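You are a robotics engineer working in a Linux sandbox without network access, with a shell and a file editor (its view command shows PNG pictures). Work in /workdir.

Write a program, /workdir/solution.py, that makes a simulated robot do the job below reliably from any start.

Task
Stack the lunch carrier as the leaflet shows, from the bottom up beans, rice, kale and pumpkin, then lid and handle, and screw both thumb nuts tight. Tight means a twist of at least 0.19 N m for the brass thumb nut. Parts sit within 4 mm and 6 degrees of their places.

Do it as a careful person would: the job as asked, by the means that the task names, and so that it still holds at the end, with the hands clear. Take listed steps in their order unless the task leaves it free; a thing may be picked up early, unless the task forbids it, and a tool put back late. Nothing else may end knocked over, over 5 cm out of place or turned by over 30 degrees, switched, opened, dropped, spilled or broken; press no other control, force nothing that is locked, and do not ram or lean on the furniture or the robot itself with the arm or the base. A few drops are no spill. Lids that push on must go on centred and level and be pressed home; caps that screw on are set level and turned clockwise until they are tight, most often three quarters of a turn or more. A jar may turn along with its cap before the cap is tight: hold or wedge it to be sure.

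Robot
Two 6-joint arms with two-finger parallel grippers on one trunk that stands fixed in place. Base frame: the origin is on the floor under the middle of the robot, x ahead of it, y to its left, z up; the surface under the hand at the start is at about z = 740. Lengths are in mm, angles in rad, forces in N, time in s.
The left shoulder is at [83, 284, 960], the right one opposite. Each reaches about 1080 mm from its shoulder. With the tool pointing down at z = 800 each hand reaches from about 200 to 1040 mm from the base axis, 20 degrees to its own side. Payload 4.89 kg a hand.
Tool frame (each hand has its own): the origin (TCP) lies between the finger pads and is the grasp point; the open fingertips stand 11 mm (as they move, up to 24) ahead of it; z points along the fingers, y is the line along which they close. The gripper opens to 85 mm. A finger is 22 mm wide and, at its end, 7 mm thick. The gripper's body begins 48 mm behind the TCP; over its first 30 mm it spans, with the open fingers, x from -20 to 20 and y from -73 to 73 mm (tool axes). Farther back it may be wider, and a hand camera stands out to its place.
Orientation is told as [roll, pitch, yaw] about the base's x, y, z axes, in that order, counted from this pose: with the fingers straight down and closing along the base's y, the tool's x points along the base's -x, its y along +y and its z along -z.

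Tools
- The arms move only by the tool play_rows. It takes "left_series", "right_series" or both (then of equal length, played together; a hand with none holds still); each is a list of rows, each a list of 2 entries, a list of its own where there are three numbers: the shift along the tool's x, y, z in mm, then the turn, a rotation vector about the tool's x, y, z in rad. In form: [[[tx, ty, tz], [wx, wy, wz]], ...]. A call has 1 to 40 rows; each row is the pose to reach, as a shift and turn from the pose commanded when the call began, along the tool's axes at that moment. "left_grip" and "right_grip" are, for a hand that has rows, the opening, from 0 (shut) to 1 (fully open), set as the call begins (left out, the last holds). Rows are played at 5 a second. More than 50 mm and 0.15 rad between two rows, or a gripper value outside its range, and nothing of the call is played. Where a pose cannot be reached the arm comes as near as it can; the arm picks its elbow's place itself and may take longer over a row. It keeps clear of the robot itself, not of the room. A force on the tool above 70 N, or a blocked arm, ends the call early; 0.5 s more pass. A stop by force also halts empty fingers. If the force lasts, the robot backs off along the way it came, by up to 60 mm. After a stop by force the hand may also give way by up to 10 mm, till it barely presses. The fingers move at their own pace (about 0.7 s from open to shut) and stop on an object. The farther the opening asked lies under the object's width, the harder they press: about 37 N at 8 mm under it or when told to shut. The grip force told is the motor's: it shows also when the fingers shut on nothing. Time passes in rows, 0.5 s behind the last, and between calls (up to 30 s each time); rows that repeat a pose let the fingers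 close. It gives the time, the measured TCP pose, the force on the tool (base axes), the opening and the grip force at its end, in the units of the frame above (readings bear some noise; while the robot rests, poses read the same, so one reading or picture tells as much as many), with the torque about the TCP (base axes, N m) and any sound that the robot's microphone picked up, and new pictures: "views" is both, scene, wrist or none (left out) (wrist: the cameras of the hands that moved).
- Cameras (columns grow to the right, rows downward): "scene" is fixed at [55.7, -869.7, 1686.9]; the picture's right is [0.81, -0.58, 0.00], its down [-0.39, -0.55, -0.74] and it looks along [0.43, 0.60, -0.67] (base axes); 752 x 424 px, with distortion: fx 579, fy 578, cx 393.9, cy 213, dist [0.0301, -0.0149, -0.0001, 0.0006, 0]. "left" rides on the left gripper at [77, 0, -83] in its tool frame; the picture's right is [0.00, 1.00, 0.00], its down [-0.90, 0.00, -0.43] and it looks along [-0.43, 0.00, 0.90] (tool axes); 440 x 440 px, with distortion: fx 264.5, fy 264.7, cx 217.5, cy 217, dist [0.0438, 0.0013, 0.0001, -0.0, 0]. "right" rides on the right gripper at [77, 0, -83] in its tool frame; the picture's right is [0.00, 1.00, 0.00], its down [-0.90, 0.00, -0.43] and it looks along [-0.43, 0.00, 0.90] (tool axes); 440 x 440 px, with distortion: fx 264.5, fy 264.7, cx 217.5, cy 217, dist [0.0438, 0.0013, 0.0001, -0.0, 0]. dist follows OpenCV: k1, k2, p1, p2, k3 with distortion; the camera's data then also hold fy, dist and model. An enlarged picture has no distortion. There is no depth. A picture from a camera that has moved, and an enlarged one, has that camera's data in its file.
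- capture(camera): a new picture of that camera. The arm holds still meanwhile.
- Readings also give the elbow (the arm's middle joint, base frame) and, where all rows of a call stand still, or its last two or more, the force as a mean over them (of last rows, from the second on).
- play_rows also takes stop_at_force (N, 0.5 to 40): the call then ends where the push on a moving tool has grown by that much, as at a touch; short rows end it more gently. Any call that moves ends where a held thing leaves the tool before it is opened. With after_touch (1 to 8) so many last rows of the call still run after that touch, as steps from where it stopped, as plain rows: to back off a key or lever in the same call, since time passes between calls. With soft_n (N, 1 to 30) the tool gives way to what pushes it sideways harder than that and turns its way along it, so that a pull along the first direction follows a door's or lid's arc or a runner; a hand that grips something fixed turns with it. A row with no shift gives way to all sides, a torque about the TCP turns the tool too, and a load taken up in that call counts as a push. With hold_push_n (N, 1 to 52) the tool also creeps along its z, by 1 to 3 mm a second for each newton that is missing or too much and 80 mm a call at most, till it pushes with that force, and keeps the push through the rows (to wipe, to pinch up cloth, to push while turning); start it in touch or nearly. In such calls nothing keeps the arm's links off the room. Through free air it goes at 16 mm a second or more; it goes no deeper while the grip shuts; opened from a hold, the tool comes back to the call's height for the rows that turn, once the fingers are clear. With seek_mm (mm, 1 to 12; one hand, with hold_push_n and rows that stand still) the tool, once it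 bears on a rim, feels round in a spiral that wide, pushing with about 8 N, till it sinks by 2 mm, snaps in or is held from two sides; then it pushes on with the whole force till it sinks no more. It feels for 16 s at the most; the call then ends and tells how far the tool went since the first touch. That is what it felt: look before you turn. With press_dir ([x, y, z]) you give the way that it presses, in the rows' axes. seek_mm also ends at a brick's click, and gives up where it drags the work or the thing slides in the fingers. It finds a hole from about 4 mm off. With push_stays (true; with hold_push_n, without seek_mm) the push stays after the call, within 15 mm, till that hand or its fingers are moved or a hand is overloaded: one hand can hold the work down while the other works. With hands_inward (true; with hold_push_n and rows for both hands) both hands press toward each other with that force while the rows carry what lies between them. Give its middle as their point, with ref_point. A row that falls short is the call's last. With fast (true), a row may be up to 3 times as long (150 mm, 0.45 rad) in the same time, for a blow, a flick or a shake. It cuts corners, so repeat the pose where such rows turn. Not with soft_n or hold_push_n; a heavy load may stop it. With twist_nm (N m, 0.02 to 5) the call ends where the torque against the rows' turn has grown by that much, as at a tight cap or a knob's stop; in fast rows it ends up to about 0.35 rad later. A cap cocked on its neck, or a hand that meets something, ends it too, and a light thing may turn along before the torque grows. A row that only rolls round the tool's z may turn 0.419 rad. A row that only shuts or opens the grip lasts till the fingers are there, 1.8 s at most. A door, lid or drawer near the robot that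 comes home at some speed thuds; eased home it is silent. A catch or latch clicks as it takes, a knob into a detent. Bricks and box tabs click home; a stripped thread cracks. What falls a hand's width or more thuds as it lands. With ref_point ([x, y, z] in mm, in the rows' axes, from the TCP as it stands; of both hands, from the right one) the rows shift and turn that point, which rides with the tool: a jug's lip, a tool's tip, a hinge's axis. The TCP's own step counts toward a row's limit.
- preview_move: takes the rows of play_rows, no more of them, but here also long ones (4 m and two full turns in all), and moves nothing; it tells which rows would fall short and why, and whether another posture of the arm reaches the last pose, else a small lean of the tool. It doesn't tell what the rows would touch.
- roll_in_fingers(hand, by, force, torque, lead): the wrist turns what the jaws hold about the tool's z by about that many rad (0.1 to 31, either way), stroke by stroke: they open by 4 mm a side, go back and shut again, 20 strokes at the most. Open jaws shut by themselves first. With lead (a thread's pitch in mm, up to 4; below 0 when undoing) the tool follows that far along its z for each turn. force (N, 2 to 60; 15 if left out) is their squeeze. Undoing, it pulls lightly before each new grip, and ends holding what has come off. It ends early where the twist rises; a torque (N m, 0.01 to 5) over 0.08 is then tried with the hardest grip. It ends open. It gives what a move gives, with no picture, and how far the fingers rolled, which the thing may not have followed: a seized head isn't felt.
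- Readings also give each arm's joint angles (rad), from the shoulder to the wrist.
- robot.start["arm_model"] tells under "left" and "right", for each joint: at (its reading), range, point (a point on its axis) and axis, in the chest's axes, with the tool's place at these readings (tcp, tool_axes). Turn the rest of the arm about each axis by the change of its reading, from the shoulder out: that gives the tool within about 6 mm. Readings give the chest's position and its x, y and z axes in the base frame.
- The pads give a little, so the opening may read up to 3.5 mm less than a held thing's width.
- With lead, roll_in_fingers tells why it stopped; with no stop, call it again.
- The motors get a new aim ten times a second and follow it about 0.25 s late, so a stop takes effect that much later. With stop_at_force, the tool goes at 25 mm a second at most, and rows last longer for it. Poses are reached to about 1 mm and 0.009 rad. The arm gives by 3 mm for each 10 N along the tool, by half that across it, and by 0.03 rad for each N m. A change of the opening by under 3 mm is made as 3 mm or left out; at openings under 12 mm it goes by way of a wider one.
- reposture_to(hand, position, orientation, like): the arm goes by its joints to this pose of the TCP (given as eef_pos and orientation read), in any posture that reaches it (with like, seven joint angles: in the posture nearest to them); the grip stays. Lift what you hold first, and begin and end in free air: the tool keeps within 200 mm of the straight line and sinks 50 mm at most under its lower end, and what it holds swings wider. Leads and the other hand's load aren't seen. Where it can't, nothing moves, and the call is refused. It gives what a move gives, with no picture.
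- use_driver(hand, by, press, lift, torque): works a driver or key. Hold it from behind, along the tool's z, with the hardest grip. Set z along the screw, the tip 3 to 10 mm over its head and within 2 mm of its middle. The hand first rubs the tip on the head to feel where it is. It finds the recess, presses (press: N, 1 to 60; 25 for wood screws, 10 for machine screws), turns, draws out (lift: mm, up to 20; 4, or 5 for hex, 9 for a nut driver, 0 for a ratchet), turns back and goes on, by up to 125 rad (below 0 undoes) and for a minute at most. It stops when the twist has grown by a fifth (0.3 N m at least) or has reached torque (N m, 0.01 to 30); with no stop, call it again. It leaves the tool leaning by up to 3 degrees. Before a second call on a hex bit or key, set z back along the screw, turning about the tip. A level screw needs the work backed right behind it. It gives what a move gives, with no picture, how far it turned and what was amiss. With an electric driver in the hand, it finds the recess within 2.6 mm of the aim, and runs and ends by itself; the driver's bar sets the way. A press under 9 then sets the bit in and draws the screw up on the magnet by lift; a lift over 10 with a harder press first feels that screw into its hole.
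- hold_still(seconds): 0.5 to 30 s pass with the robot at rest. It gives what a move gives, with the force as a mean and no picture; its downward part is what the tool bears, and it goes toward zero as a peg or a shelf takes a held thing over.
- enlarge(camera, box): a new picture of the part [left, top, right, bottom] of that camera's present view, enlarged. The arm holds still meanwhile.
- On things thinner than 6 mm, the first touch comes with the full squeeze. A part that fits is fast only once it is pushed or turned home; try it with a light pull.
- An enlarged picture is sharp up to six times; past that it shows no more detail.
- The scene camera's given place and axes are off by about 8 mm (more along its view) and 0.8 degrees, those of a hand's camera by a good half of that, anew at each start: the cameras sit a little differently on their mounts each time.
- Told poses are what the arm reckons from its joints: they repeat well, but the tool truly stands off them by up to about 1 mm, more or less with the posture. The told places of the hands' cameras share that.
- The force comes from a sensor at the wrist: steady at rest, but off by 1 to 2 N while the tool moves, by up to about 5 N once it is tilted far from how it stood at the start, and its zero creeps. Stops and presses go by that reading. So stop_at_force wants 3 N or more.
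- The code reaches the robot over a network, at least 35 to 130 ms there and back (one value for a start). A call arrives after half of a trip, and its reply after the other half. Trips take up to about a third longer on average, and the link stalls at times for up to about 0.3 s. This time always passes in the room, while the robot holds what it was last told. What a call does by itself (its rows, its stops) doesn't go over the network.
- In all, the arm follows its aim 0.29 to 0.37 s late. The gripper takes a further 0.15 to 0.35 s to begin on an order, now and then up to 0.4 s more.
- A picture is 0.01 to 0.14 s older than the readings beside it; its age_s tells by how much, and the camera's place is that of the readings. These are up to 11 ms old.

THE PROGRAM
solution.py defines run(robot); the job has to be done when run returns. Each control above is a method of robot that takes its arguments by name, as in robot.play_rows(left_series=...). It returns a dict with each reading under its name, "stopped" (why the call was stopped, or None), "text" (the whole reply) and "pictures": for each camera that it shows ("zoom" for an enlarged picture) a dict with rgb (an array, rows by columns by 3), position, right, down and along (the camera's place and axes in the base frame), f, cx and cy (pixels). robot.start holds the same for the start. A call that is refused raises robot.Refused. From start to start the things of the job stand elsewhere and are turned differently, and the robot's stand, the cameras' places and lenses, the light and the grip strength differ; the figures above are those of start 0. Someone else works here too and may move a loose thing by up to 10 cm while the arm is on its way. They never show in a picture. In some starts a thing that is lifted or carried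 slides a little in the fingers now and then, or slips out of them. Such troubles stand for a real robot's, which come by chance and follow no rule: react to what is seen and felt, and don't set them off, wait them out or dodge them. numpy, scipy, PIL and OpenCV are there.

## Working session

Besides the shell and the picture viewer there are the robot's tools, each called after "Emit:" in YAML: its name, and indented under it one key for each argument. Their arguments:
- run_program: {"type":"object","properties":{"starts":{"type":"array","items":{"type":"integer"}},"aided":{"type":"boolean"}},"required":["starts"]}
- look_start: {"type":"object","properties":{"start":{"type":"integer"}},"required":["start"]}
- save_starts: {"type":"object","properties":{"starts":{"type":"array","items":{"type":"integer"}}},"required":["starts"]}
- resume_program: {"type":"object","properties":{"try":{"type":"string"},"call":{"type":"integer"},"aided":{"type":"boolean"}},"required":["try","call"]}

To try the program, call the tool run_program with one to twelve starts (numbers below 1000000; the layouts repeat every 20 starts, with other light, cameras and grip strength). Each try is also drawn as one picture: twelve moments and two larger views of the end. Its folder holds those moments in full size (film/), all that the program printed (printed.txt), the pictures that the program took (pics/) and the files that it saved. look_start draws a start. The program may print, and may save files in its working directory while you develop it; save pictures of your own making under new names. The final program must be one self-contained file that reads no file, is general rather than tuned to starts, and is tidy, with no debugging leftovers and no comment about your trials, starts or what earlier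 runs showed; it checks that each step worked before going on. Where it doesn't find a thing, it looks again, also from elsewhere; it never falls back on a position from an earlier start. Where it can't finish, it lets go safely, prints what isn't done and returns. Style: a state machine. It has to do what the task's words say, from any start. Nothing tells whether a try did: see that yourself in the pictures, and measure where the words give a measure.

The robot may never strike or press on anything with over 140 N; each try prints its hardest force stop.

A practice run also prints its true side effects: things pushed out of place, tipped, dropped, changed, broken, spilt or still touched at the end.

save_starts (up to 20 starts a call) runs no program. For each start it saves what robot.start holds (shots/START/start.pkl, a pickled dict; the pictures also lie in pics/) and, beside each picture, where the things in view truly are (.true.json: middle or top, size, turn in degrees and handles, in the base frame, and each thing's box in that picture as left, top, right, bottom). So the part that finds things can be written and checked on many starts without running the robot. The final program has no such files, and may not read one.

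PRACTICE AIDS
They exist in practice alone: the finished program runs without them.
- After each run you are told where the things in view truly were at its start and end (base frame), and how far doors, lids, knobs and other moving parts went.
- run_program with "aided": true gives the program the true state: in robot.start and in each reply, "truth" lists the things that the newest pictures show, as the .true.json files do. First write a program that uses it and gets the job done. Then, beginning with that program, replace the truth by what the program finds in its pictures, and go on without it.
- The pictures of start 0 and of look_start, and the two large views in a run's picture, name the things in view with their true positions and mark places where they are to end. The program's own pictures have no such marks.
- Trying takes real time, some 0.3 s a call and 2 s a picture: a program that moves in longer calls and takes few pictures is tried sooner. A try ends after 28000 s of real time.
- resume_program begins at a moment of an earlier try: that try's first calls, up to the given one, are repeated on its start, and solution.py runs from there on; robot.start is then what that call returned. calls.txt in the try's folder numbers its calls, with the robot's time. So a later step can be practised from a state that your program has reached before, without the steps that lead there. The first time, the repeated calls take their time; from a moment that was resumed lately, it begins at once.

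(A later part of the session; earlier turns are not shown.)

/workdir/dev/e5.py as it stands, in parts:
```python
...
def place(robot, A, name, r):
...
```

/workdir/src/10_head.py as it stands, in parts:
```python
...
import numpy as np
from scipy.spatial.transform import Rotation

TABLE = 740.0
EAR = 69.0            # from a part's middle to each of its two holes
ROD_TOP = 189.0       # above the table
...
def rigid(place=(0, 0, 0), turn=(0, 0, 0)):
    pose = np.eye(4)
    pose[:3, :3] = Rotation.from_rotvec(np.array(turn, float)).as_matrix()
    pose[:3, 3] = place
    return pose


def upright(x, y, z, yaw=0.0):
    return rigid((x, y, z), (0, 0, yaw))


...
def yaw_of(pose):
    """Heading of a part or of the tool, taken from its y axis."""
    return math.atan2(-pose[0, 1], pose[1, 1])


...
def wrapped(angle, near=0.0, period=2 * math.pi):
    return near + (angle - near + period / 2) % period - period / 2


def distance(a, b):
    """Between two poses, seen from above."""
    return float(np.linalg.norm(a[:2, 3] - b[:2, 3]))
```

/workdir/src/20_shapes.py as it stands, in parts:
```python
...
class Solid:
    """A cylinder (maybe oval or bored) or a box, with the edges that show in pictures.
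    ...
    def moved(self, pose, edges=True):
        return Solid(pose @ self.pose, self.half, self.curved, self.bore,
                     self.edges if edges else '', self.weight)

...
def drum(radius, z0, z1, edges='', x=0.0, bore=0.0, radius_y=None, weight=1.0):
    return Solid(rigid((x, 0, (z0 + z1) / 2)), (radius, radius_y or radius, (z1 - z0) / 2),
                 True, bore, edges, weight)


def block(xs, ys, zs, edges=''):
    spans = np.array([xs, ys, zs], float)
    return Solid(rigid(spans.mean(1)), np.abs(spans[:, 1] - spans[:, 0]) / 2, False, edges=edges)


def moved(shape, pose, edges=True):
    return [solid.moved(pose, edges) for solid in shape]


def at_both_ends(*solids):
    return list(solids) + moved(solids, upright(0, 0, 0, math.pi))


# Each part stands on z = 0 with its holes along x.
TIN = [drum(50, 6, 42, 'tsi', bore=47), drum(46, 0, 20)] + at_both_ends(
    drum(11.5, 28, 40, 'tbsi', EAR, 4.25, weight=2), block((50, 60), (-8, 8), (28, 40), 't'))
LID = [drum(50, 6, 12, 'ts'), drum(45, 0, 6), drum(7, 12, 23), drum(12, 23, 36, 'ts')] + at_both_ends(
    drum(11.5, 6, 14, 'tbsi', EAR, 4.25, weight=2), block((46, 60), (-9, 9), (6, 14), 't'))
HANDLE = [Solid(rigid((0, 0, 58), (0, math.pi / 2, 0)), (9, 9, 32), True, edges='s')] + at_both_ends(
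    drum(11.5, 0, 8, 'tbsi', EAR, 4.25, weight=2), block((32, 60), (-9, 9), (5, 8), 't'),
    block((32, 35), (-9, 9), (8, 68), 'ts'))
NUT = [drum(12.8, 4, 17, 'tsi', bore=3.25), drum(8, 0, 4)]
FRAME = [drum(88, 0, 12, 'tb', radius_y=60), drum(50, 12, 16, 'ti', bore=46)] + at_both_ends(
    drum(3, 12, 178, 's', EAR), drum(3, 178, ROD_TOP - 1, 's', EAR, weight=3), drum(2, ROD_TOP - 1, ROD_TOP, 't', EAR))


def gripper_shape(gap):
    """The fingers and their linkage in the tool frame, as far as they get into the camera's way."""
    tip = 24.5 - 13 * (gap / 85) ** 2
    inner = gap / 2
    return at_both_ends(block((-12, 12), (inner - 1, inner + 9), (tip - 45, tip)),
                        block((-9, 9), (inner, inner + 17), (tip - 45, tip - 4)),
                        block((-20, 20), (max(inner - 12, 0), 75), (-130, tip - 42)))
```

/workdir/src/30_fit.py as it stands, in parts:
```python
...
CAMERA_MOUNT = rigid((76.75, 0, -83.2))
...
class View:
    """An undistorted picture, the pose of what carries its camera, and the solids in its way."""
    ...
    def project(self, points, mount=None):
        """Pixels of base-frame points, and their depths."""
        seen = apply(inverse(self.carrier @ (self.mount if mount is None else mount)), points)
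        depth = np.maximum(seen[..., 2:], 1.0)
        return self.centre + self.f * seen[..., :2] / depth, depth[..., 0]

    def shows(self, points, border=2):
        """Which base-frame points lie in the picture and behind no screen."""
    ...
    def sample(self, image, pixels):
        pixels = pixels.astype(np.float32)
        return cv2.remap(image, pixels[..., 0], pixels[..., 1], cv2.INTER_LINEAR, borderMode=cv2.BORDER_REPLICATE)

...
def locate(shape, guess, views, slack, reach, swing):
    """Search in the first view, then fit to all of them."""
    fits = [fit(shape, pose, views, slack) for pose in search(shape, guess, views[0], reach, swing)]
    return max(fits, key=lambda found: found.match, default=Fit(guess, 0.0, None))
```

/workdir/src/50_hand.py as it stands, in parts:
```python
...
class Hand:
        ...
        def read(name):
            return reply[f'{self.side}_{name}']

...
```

```bash
cd /workdir && python3 - <<'E'
import re
p='src/20_shapes.py'; s=open(p).read()
a=s.index('# Each part stands'); b=s.index('def gripper_shape')
s=s[:a]+'''# Each part stands on z = 0 with its holes along x.
TIN = [drum(50, 6, 42, 'tsi', bore=47.3), drum(46, 0, 20)] + at_both_ends(
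    drum(11.5, 28, 40, 'tbsi', EAR, 4, weight=2), block((50, 60), (-9, 9), (28, 40), 't'))
LID = [drum(50, 6, 11.5, 'ts'), drum(45, 0, 6), drum(7, 12, 25), drum(11.5, 25, 36, 'ts')] + at_both_ends(
    drum(11.5, 6, 14, 'tbsi', EAR, 4, weight=2), block((48.5, 60), (-9, 9), (6, 14), 't'))
HANDLE = [Solid(rigid((0, 0, 58), (0, math.pi / 2, 0)), (10, 10, 32), True, edges='s')] + at_both_ends(
    drum(11.5, 0, 8, 'tbsi', EAR, 4, weight=2), block((32, 60), (-10, 10), (5, 8), 't'),
    block((32, 35), (-10, 10), (8, 68), 'ts'))
NUT = [drum(13, 5, 17, 'tsi', bore=3.4), drum(8, 0, 5)]
FRAME = [drum(87.4, 1, 9.5, 'tb', radius_y=59.4), drum(46.7, 9.5, 12, 't', bore=46)] + at_both_ends(
    drum(2.9, 12, 178, 's', EAR), drum(3, 178, ROD_TOP - 1, 's', EAR, weight=3),
    drum(2.1, ROD_TOP - 1, ROD_TOP, 't', EAR, weight=2))


'''+s[b:]
open(p,'w').write(s)
E
cat > src/40_spot.py <<'E'


# ---------------------------------------------------------------- spotting things by their colours

TABLE_X, TABLE_Y = (300, 1060), (-680, 680)

# A ring about a thing's middle, at some height, and its tone against the table's. A tone is the
# logarithm of the brightness, of red over green and of blue over green.
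Patch = namedtuple('Patch', 'inner outer height tone')


def spot(patches, view, step=2.0):
    """The places on the table where the view shows these patches, as (misfit, x, y), the best first."""
    grid = np.dstack(np.meshgrid(np.arange(*TABLE_X, step), np.arange(*TABLE_Y, step), indexing='ij'))
    red, green, blue = cv2.split(np.log(view.image + 8))
    tones = np.dstack([(red + green + blue) / 3, red - green, blue - green])

    def from_above(height):
        pixels, depth = view.project(np.dstack([grid, np.full(grid.shape[:2], TABLE + height)]))
        inside = (depth > 20) & (pixels > 0).all(2) & (pixels < len(tones) - 1).all(2)
        return view.sample(tones, pixels), inside.astype(np.float32)

    plan, inside = from_above(0)
    if not inside.any():
        return []
    plan[inside == 0] = np.median(plan[inside > 0], axis=0)
    table = ndimage.median_filter(plan[::10, ::10], (15, 15, 1), mode='mirror')
    table = cv2.resize(table, plan.shape[1::-1])
    misfit = 0.0
    for patch in patches:
        plan, inside = from_above(patch.height)
        span = np.arange(-(patch.outer // step), patch.outer // step + 1) * step
        radius = np.hypot(span[:, None], span)
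        ring = ((radius >= patch.inner) & (radius <= patch.outer)).astype(np.float32)
        share = cv2.filter2D(inside, -1, ring / ring.sum())
        tone = cv2.filter2D((plan - table) * inside[..., None], -1, ring / ring.sum()) / (share[..., None] + 1e-3)
        tolerance = (0.2, 0.035, 0.035) + 0.1 * np.abs(patch.tone)
        misfit += (((tone - patch.tone) / tolerance) ** 2).sum(2) + 40 * (1 - share) ** 2
    lows = (misfit == ndimage.minimum_filter(misfit, round(44 / step))) & (misfit < 8 * len(patches))
    places = np.c_[grid[lows], np.full(lows.sum(), TABLE + patches[0].height)]
    return sorted((float(cost), *place[:2]) for cost, place, shown in zip(misfit[lows], places, view.shows(places)) if shown)
E
sed -i 's/^from scipy.spatial.transform import Rotation/from scipy import ndimage\nfrom scipy.spatial.transform import Rotation/' src/10_head.py
cat > dev/a5.py <<'E'
exec(open('/workdir/dev/vt.py').read())
def tin(food,rim): return [Patch(0,35,20,food),Patch(46,50,40,rim)]
K={'bean':(TIN,tin((-1.48,.46,-.21),(-.64,-.15,.31))),'rice':(TIN,tin((-.04,.07,-.11),(-.56,.47,-.03))),
'kale':(TIN,tin((-1.4,-.3,-.53),(-.32,.11,-.47))),'pumpkin':(TIN,tin((-.85,.57,-.8),(-.58,-.13,-.23))),
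'lid':(LID,[Patch(0,8,36,(-1.12,.03,-.02)),Patch(28,44,12,(.33,.02,-.04))]),
'handle':(HANDLE,[Patch(0,8,60,(-.63,.42,-.29)),Patch(36,46,60,(-.1,0,0))]),
'nut':(NUT,[Patch(5,11,17,(-.65,.24,-.74)),Patch(21,28,17,(-.1,0,0))]),
'frame':(FRAME,[Patch(0,30,10,(-.78,-.02,.02)),Patch(42,56,10,(-.78,-.02,.02)),Patch(95,110,10,(-.1,0,0))])}
if __name__=='__main__':
  st={k:([],[],[]) for k in K}; t0=time.time()
  for s in range(20,30):
    log=pickle.load(open(f'/workdir/runs/016_start{s}/log.pkl','rb'))
    allt={(t['name'],tuple(t['centre'])):t for e in log for t in e['truth']}
    best={}
    for e in log:
        if e['tag']!='survey': continue
        v=View(e['pic'],e['tool'],CAMERA_MOUNT,moved(gripper_shape(e['gap']),e['tool']))
        for k,(shape,patches) in K.items():
            ts=[t for t in allt.values() if k in t['name']]
            for c,x,y in spot(patches,v):
                d=[math.hypot(x-t['centre'][0],y-t['centre'][1]) for t in ts]
                if d and min(d)<40:
                    key=(k,int(np.argmin(d))); best[key]=min(best.get(key,(99,0)),(c,min(d)))
                else: st[k][2].append((round(c,1),s,int(x),int(y)))
    for k in K:
        for j in range(2 if k=='nut' else 1):
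            c,d=best.get((k,j),(99,0)); st[k][0].append(c); st[k][1].append(d)
  print(time.time()-t0)
  for k in K: print(k,'true',np.round(st[k][0],1),'\n   err',np.round(st[k][1]),'\n   false',len(st[k][2]),sorted(st[k][2])[:5])
E
python3 dev/a5.py
```

```text
53.56651186943054
bean true [0.1 0.2 0.2 0.4 0.2 0.3 0.2 0.5 0.3 0.1] 
   err [11.  3.  9.  7.  8.  3.  5.  3.  9.  5.] 
   false 0 []
rice true [0.2 1.3 0.4 1.1 0.2 0.4 0.4 0.5 0.9 1. ] 
   err [1. 9. 9. 3. 8. 4. 2. 5. 1. 4.] 
   false 18 [(11.5, 23, 612, 620), (12.0, 21, 564, 606), (12.0, 27, 608, 624), (12.3, 21, 530, 608), (12.7, 24, 586, 600)]
kale true [0.5 0.4 0.5 1.2 0.4 1.2 0.6 0.2 0.5 0.6] 
   err [6. 4. 9. 9. 9. 3. 7. 5. 7. 6.] 
   false 1 [(13.5, 25, 790, 132)]
pumpkin true [0.4 0.1 0.1 0.4 0.9 0.3 0.2 0.2 0.4 0.2] 
   err [ 4. 14. 10.  3.  2.  7.  3.  3.  1.  3.] 
   false 0 []
lid true [0.1 0.2 0.7 0.3 0.1 0.7 0.2 0.  0.2 1.2] 
   err [ 3.  8.  7.  4.  9.  4. 10.  3. 15.  4.] 
   false 1595 [(1.4, 21, 860, -178), (1.5, 21, 860, -108), (1.6, 23, 964, -220), (1.8, 23, 964, -150), (1.9, 20, 878, -82)]
handle true [0.  0.2 0.2 0.1 0.  0.2 0.1 0.  0.  1.3] 
   err [ 4. 11.  9. 14.  9. 11. 16.  7.  7.  7.] 
   false 221 [(0.7, 26, 912, 16), (0.8, 27, 918, 36), (0.9, 20, 864, 80), (0.9, 22, 892, 34), (0.9, 22, 898, 58)]
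nut true [1.2 1.5 0.1 0.1 0.5 0.4 0.  0.5 1.2 0.3 0.3 0.4 0.9 0.3 0.6 1.2 0.6 0.3 1.1 1.2] 
   err [ 4. 11. 19. 17.  8. 11.  2.  1.  4.  4.  4.  4.  4.  5.  8.  6.  7.  5.  2.  2.] 
   false 25 [(5.6, 22, 942, 44), (6.3, 24, 882, -202), (7.0, 20, 906, 70), (7.0, 28, 946, 64), (7.5, 22, 920, 74)]
frame true [0.3 3.  2.5 1.3 0.4 0.2 0.6 1.3 0.8 1.6] 
   err [20. 31. 32. 37. 31. 34. 29. 25. 36. 27.] 
   false 978 [(1.1, 24, 1058, 546), (1.2, 21, 1058, 448), (1.6, 21, 872, 460), (2.2, 21, 514, -36), (2.3, 28, 462, -18)]
```

```bash
cd /workdir && python3 - <<'E'
p='src/40_spot.py'; s=open(p).read()
s=s.replace('''# A ring about a thing's middle, at some height, and its tone against the table's. A tone is the
# logarithm of the brightness, of red over green and of blue over green.
Patch = namedtuple('Patch', 'inner outer height tone')''','''# A ring about a thing's middle, at some height; its tone against the table's; and how much its
# brightness may vary. A tone is the logarithm of the brightness, of red/green and of blue/green.
Patch = namedtuple('Patch', 'inner outer height tone mottle')''')
s=s.replace('''        share = cv2.filter2D(inside, -1, ring / ring.sum())
        tone = cv2.filter2D((plan - table) * inside[..., None], -1, ring / ring.sum()) / (share[..., None] + 1e-3)
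        tolerance = (0.2, 0.035, 0.035) + 0.1 * np.abs(patch.tone)
        misfit += (((tone - patch.tone) / tolerance) ** 2).sum(2) + 40 * (1 - share) ** 2
''','''        plan = (plan - table) * inside[..., None]
        share, tone, square = (cv2.filter2D(field, -1, ring / ring.sum()) for field in (inside, plan, plan[..., 0] ** 2))
        tone /= share[..., None] + 1e-3
        variance = square / (share + 1e-3) - tone[..., 0] ** 2
        tolerance = (0.2, 0.035, 0.035) + 0.1 * np.abs(patch.tone)
        misfit += (((tone - patch.tone) / tolerance) ** 2).sum(2) + variance / patch.mottle ** 2 + 40 * (1 - share) ** 2
''')
open(p,'w').write(s)
p='dev/a5.py'; s=open(p).read()
a=s.index('def tin('); b=s.index("if __name__")
s=s[:a]+'''def tin(food,rim): return [Patch(0,35,20,food,.4),Patch(46,50,40,rim,.5)]
def bare(a,b,z): return Patch(a,b,z,(-.1,0,0),.3)
K={'bean':(TIN,tin((-1.48,.46,-.21),(-.64,-.15,.31))),'rice':(TIN,tin((-.04,.07,-.11),(-.56,.47,-.03))),
'kale':(TIN,tin((-1.4,-.3,-.53),(-.32,.11,-.47))),'pumpkin':(TIN,tin((-.85,.57,-.8),(-.58,-.13,-.23))),
'lid':(LID,[Patch(0,8,36,(-1.12,.03,-.02),.3),Patch(28,44,12,(.33,.02,-.04),.12),bare(56,66,12)]),
'handle':(HANDLE,[Patch(0,8,60,(-.63,.42,-.29),.25),Patch(14,26,60,(-.3,.14,-.1),.4),bare(38,50,60)]),
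'nut':(NUT,[Patch(5,11,17,(-.65,.24,-.74),.4),bare(21,28,17)]),
'frame':(FRAME,[Patch(0,55,10,(-.78,-.02,.02),.2),Patch(62,84,10,(-.45,0,0),.5),bare(92,104,10)])}
'''+s[b:]
open(p,'w').write(s)
E
python3 dev/a5.py
```

```text
60.10000276565552
bean true [0.8 0.8 1.  1.2 0.8 1.  1.4 1.2 1.4 1.4] 
   err [11.  2.  9. 11.  5.  3.  5.  3.  8.  5.] 
   false 0 []
rice true [0.5 1.6 0.9 1.5 0.7 0.9 0.6 1.  1.7 1.5] 
   err [1. 9. 9. 3. 5. 4. 2. 5. 1. 4.] 
   false 14 [(12.8, 24, 586, 600), (13.8, 23, 588, 620), (14.0, 21, 562, 606), (14.1, 21, 530, 606), (14.3, 27, 586, 624)]
kale true [1.  0.8 1.1 1.6 1.1 1.7 1.  0.7 1.4 1.5] 
   err [6. 4. 9. 9. 6. 3. 7. 5. 7. 4.] 
   false 1 [(14.1, 25, 790, 132)]
pumpkin true [0.9 0.8 0.8 0.9 1.5 1.  0.8 1.1 1.4 1. ] 
   err [ 4. 14.  6.  3.  2. 10.  3.  3.  1.  3.] 
   false 0 []
lid true [1.6 1.8 1.8 1.9 1.8 1.8 1.3 2.  1.8 2.4] 
   err [2. 4. 6. 9. 7. 1. 8. 4. 9. 3.] 
   false 2348 [(6.5, 29, 1050, 266), (6.7, 28, 858, 678), (7.1, 29, 1058, 128), (7.8, 23, 656, 340), (7.8, 24, 1052, -206)]
handle true [1.1 1.  2.8 1.3 1.  2.1 1.3 1.2 1.2 2.1] 
   err [ 4.  9. 19. 13. 11. 11.  9.  9.  5.  7.] 
   false 175 [(4.9, 21, 1058, -162), (8.6, 27, 594, 158), (9.1, 29, 838, 196), (9.6, 22, 910, -138), (10.1, 23, 928, 22)]
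nut true [1.5 2.2 0.3 0.2 0.6 0.7 0.2 0.6 1.9 0.5 0.5 0.5 1.7 0.5 0.9 1.4 0.9 0.4 1.4 1.4] 
   err [ 4.  7. 18. 17.  7.  8.  1.  1.  4.  4.  4.  4.  6.  5.  8.  6.  7.  5.  2.  1.] 
   false 25 [(7.9, 22, 942, 44), (9.0, 28, 946, 64), (9.5, 20, 906, 70), (9.9, 24, 882, -202), (10.4, 22, 920, 74)]
frame true [1.7 3.4 4.2 2.8 2.2 1.5 1.7 3.1 2.7 2.4] 
   err [10.  1. 19. 17.  9. 10. 15.  8. 27.  3.] 
   false 816 [(4.0, 28, 1058, 262), (4.1, 28, 1058, 258), (4.4, 25, 1052, 178), (5.6, 26, 614, 76), (5.9, 23, 616, -76)]
```

```bash
cd /workdir && sed -i 's/^TABLE_X, TABLE_Y = .*/TABLE_X, TABLE_Y = (300, 1030), (-680, 680)/; s/misfit < 8 \* len(patches)/misfit < 5 * len(patches)/' src/40_spot.py && cat > dev/a6.py <<'E'
__name__='x'; exec(open('/workdir/dev/a5.py').read())
cal=pickle.load(open('/workdir/data/cal.pkl','rb'))
REACH=dict(frame=35,handle=25,nut=12)
for k,(shape,patches) in K.items():
  good=[];bad=[];t0=time.time();n=0
  for s in range(20,30):
    log=pickle.load(open(f'/workdir/runs/016_start{s}/log.pkl','rb'))
    allt={(t['name'],tuple(t['centre'])):t for e in log for t in e['truth']}
    ts=[upright(*t['centre'][:2],740,math.radians(t['yaw'])) for t in allt.values() if k in t['name']]
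    cands=[]
    for e in log:
        if e['tag']!='survey': continue
        v=View(e['pic'],e['tool'],CAMERA_MOUNT,moved(gripper_shape(e['gap']),e['tool']))
        cands+=[(c,x,y,v) for c,x,y in spot(patches,v)]
    for c,x,y,v in sorted(cands,key=lambda c:c[0])[:4]:
        f=locate(shape,upright(x,y,740),[v],(5,5,3,.01,.01,.1),REACH.get(k,10),0 if k=='nut' else math.pi/2); n+=1
        d=min(math.hypot(x-t[0,3],y-t[1,3]) for t in ts)
        t=min(ts,key=lambda t:distance(t,f.pose))
        if d<45: good.append('%.2f/%d/%d'%(f.match,distance(t,f.pose),0 if k=='nut' else math.degrees(wrapped(yaw_of(t)-yaw_of(f.pose),0,math.pi))))
        else: bad.append(round(f.match,2))
  print(k,'%.1fs'%((time.time()-t0)/n),' '.join(good),'\n    BAD',sorted(bad)[::-1][:8])
E
python3 dev/a6.py
```

```text
bean 0.5s 0.77/4/0 0.90/6/0 0.94/5/2 0.80/5/0 0.95/3/0 0.84/6/0 0.96/7/0 0.74/11/0 0.82/12/0 0.79/3/0 0.89/4/0 0.80/3/0 0.72/8/0 0.86/6/0 0.83/10/0 0.86/1/0 0.92/3/0 0.87/7/0 0.87/5/0 0.91/4/0 0.84/4/0 0.90/8/0 
    BAD []
rice 0.6s 0.93/1/0 0.94/0/0 0.97/8/0 0.98/8/0 0.99/7/0 0.97/2/0 0.95/3/0 0.93/5/0 0.93/4/1 0.95/2/0 0.89/3/2 0.99/6/0 0.97/3/1 0.95/0/0 0.97/4/0 0.98/2/0 0.98/1/0 0.99/2/0 0.98/3/0 
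    BAD []
kale 0.7s 0.87/6/0 0.95/3/0 0.98/8/0 0.99/9/0 0.88/10/0 0.88/4/0 0.84/0/0 0.92/6/0 0.97/4/0 0.87/8/-1 0.91/10/0 0.91/3/0 0.92/3/0 
    BAD []
pumpkin 0.5s 0.86/5/0 0.93/1/0 0.77/10/-2 0.90/8/0 0.87/7/0 0.83/7/0 0.83/5/0 0.86/2/0 0.92/2/0 0.97/0/0 0.96/9/0 0.95/7/0 0.73/8/2 0.85/3/0 0.81/2/0 0.91/1/0 0.97/3/0 0.93/7/0 0.87/4/0 0.90/2/0 0.88/5/0 0.94/1/0 
    BAD []
lid 0.4s 1.00/3/0 0.97/3/0 0.86/12/0 0.99/3/0 0.98/3/0 0.95/12/0 0.97/8/0 0.99/9/0 0.97/9/0 0.98/10/0 0.96/12/1 0.99/5/0 0.94/5/0 0.94/1/0 0.96/2/0 0.87/3/-3 0.98/6/0 0.97/5/0 0.91/3/-1 0.99/3/0 0.94/4/0 0.95/8/0 0.97/5/0 0.91/9/-1 0.92/10/0 0.97/5/0 0.97/4/0 0.98/4/0 0.98/5/0 0.90/2/0 
    BAD [0.61, 0.57, 0.5, 0.46, 0.36, 0.35, 0.33, 0.3]
handle 0.5s 0.96/7/0 0.95/7/0 1.00/4/0 0.95/3/0 1.00/8/0 0.92/8/0 1.00/8/0 0.92/9/0 0.97/12/0 0.95/11/0 0.97/4/0 0.95/4/0 0.90/8/0 0.94/4/0 0.87/10/0 0.94/12/0 0.96/4/0 0.94/9/0 0.94/11/0 0.97/3/0 
    BAD [0.83, 0.78, 0.78, 0.75, 0.75, 0.72, 0.71, 0.69]
nut 0.2s 1.00/4/0 1.00/1/0 1.00/7/0 1.00/3/0 0.94/17/0 1.00/16/0 1.00/10/0 1.00/11/0 1.00/6/0 1.00/7/0 1.00/7/0 1.00/7/0 1.00/3/0 1.00/1/0 1.00/3/0 0.78/2/0 1.00/0/0 1.00/0/0 1.00/0/0 1.00/7/0 1.00/7/0 1.00/6/0 1.00/8/0 1.00/2/0 0.96/3/0 1.00/3/0 1.00/1/0 1.00/6/0 1.00/3/0 1.00/2/0 1.00/1/0 1.00/5/0 1.00/3/0 1.00/2/0 0.92/10/0 0.97/3/0 1.00/1/0 1.00/2/0 
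    BAD [0.89]
frame 0.7s 0.94/2/0 0.98/2/0 0.99/8/0 0.93/11/0 0.99/9/0 0.93/11/0 0.99/4/0 0.83/5/0 0.93/3/-1 0.99/5/1 0.91/1/0 0.96/3/-1 0.87/4/0 0.93/3/0 0.96/4/0 0.98/3/0 0.96/5/0 0.92/4/0 0.96/12/0 0.97/4/0 0.98/3/0 
    BAD [0.85, 0.8, 0.53, 0.52, 0.49, 0.43, 0.42, 0.41]
```

```bash
cd /workdir
cat > dev/a7.py <<'E'
import pickle, json, glob, numpy as np, math
np.set_printoptions(precision=1, suppress=True, linewidth=200)
S=pickle.load(open('/workdir/shots/0/start.pkl','rb'))
m=S['arm_model']['left']
print(m if not isinstance(m,dict) else {k:(v if k!='joints' else None) for k,v in m.items()})
for j in (m['joints'] if isinstance(m,dict) and 'joints' in m else []): print(j)
rows=[]
for s in range(20):
    T={}
    for f in glob.glob(f'/workdir/shots/{s}/**/*.true.json',recursive=True):
        J=json.load(open(f))
        for t in (J if isinstance(J,list) else J['things']): T[(t['name'],tuple(t['centre'][:2]))]=t
    for (n,c),t in T.items():
        if 'leaflet' in n: continue
        rows.append((min(math.hypot(c[0]-60,c[1]-sg*420) for sg in (1,-1)),s,n,c))
rows.sort(reverse=True)
for r in rows[:12]: print(r)
print(rows[-3:])
E
python3 dev/a7.py
```

```text
{'at': [-0.16424, -0.03822, 0.0, 1.91166, 1.87361, 1.57115, -0.16476], 'range': [[-2.96706, 2.96706], [-1.65806, 1.95477], [0.0, 0.0], [0.03491, 2.86234], [-1.15192, 4.76475], [-2.96706, 2.96706], [-3.05433, 3.05433]], 'point': [[60.0, 420.0, 0.0], [82.6, 283.9, 0.0], [82.6, 283.9, 0.0], [45.1, 410.4, 424.7], [414.3, 471.6, 307.9], [435.0, 346.3, 307.9], [533.7, 362.7, 207.9]], 'axis': [[0.0, 0.0, -1.0], [-0.1636, 0.9865, 0.0], [0.0, 0.0, 0.0], [-0.1636, 0.9865, 0.0], [0.1636, -0.9865, 0.0], [0.9865, 0.1636, 0.0002], [-0.0002, -0.0003, 1.0]], 'slides': [False, False, False, False, False, False, False], 'tcp': [533.7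, 362.8, 65.9], 'tool_axes': [[-1.0, 0.0005, -0.0002], [0.0005, 1.0, 0.0003], [0.0002, 0.0003, -1.0]]}
(920.880013899748, 14, 'green pumpkin tin', (958.0, 216.0))
(907.6618313006227, 16, 'lunch carrier lid', (917.0, -121.0))
(889.0989821161646, 16, 'brass thumb nut', (909.0, 156.0))
(885.765205909557, 17, 'lunch carrier lid', (862.0, 44.0))
(875.2628176724977, 3, 'brass thumb nut', (902.0, 181.0))
(870.4768807958084, 16, 'green pumpkin tin', (853.0, 61.0))
(862.5688378326682, 2, 'lunch carrier handle', (921.0, -368.0))
(860.4585986553915, 14, 'lunch carrier lid', (827.0, -30.0))
(853.8758691987964, 2, 'green pumpkin tin', (908.0, 320.0))
(847.3794899571266, 6, 'brass thumb nut', (854.0, 124.0))
(844.596945294026, 19, 'yellow kale tin', (900.0, -332.0))
(841.0, 6, 'lunch carrier handle', (900.0, -379.0))
[(411.8701251608327, 1, 'red rice tin', (461.0, 326.0)), (372.2646907779463, 4, 'yellow kale tin', (430.0, -379.0)), (368.1548587211637, 12, 'red rice tin', (393.0, 263.0))]
```

```bash
cd /workdir && cat >> dev/a7.py <<'E'
print(sorted(S.keys()))
for s in range(20):
    S=pickle.load(open(f'/workdir/shots/{s}/start.pkl','rb'))
    F=[r for r in rows if r[1]==s and 'frame' in r[2]]
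    c=F[0][3] if F else (0,0)
    print(s,c,[int(math.hypot(c[0]-60,c[1]-sg*420)) for sg in (1,-1)],np.array(S['left_eef_pos']),np.array(S['right_eef_pos']),np.abs(S['left_orientation']+S['right_orientation']).max(), [S[k] for k in S if 'chest' in k and 'pos' in k])
E
python3 dev/a7.py | tail -21
```

```text
['arm_model', 'chest axes', 'chest position', 'clock', 'left_contact_force', 'left_eef_pos', 'left_elbow', 'left_finger_gap', 'left_grip_force', 'left_joint angles', 'left_moment', 'left_orientation', 'pictures', 'right_contact_force', 'right_eef_pos', 'right_elbow', 'right_finger_gap', 'right_grip_force', 'right_joint angles', 'right_moment', 'right_orientation', 'stopped', 'text']
0 (512.0, 243.0) [485, 802] [ 533.8  362.8 1025.8] [ 610.2  -78.1 1045.5] 0.0 [[0.1, 0.0, 960.1]]
1 (503.0, 3.0) [608, 612] [ 514.5  222.6 1084.7] [ 572.9 -177.2 1038.1] 0.002 [[0.0, 0.1, 959.9]]
2 (544.0, -45.0) [671, 612] [ 540.1  251.9 1013. ] [ 543.1 -138.9 1021.9] 0.001 [[-0.1, 0.2, 960.0]]
3 (573.0, -57.0) [700, 628] [ 619.3  314.2 1010.8] [ 583.8 -199.3 1044.2] 0.002 [[0.0, -0.0, 959.9]]
4 (547.0, -143.0) [744, 560] [ 624.   268.5 1053.7] [ 517.5 -215.5 1022.3] 0.0 [[0.1, -0.0, 960.0]]
5 (612.0, -63.0) [733, 657] [ 591.1  182.  1021.1] [ 652.3 -234.9 1043.3] 0.001 [[0.2, -0.0, 960.1]]
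6 (597.0, 37.0) [659, 705] [655.4 377.3 983.8] [ 657.1 -231.8  993.5] 0.002 [[-0.1, -0.0, 960.0]]
7 (554.0, -51.0) [682, 616] [ 711.   289.9 1007.2] [ 690.9 -307.9 1007.1] 0.005 [[-0.1, -0.0, 960.1]]
8 (514.0, 16.0) [607, 629] [653.1 461.  995.9] [ 543.5 -137.6 1012. ] 0.0 [[-0.1, 0.1, 959.9]]
9 (518.0, 71.0) [575, 671] [ 589.5  404.  1059.3] [ 539.2 -153.   985.3] 0.0 [[-0.1, 0.0, 960.0]]
10 (472.0, 41.0) [559, 618] [ 588.5  402.  1020.3] [ 597.2 -174.7 1079.8] 0.0 [[-0.0, 0.0, 959.9]]
11 (543.0, 86.0) [587, 699] [546.6 354.8 995.8] [ 550.6 -105.7 1038.9] 0.0 [[-0.0, 0.1, 960.0]]
12 (550.0, 54.0) [611, 681] [ 640.5  462.4 1004.8] [ 532.2 -175.9 1000.7] 0.002 [[0.1, -0.0, 960.0]]
13 (531.0, 22.0) [616, 645] [ 544.2  319.6 1029.9] [552.7 -92.4 985. ] 0.002 [[0.0, -0.0, 960.0]]
14 (640.0, -79.0) [765, 672] [529.  185.4 998.9] [ 532.2 -175.5 1062.9] 0.0 [[0.0, 0.1, 960.1]]
15 (513.0, 13.0) [608, 626] [ 576.8  342.5 1030.9] [ 541.6 -145.2 1066.4] 0.002 [[-0.0, 0.3, 960.1]]
16 (680.0, -103.0) [811, 696] [ 579.9  247.4 1031.7] [ 575.  -286.3 1051. ] 0.0 [[-0.1, 0.2, 960.1]]
17 (642.0, -14.0) [726, 709] [643.  264.7 985.2] [ 542.6 -140.  1063.6] 0.0 [[-0.1, 0.1, 960.0]]
18 (470.0, 109.0) [514, 669] [ 503.1  478.4 1091.5] [ 556.4  -61.3 1045.9] 0.0 [[-0.0, 0.2, 960.0]]
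19 (613.0, 123.0) [627, 775] [ 508.   390.3 1086. ] [ 607.3 -145.7 1045.9] 0.002 [[-0.1, 0.1, 960.1]]
```

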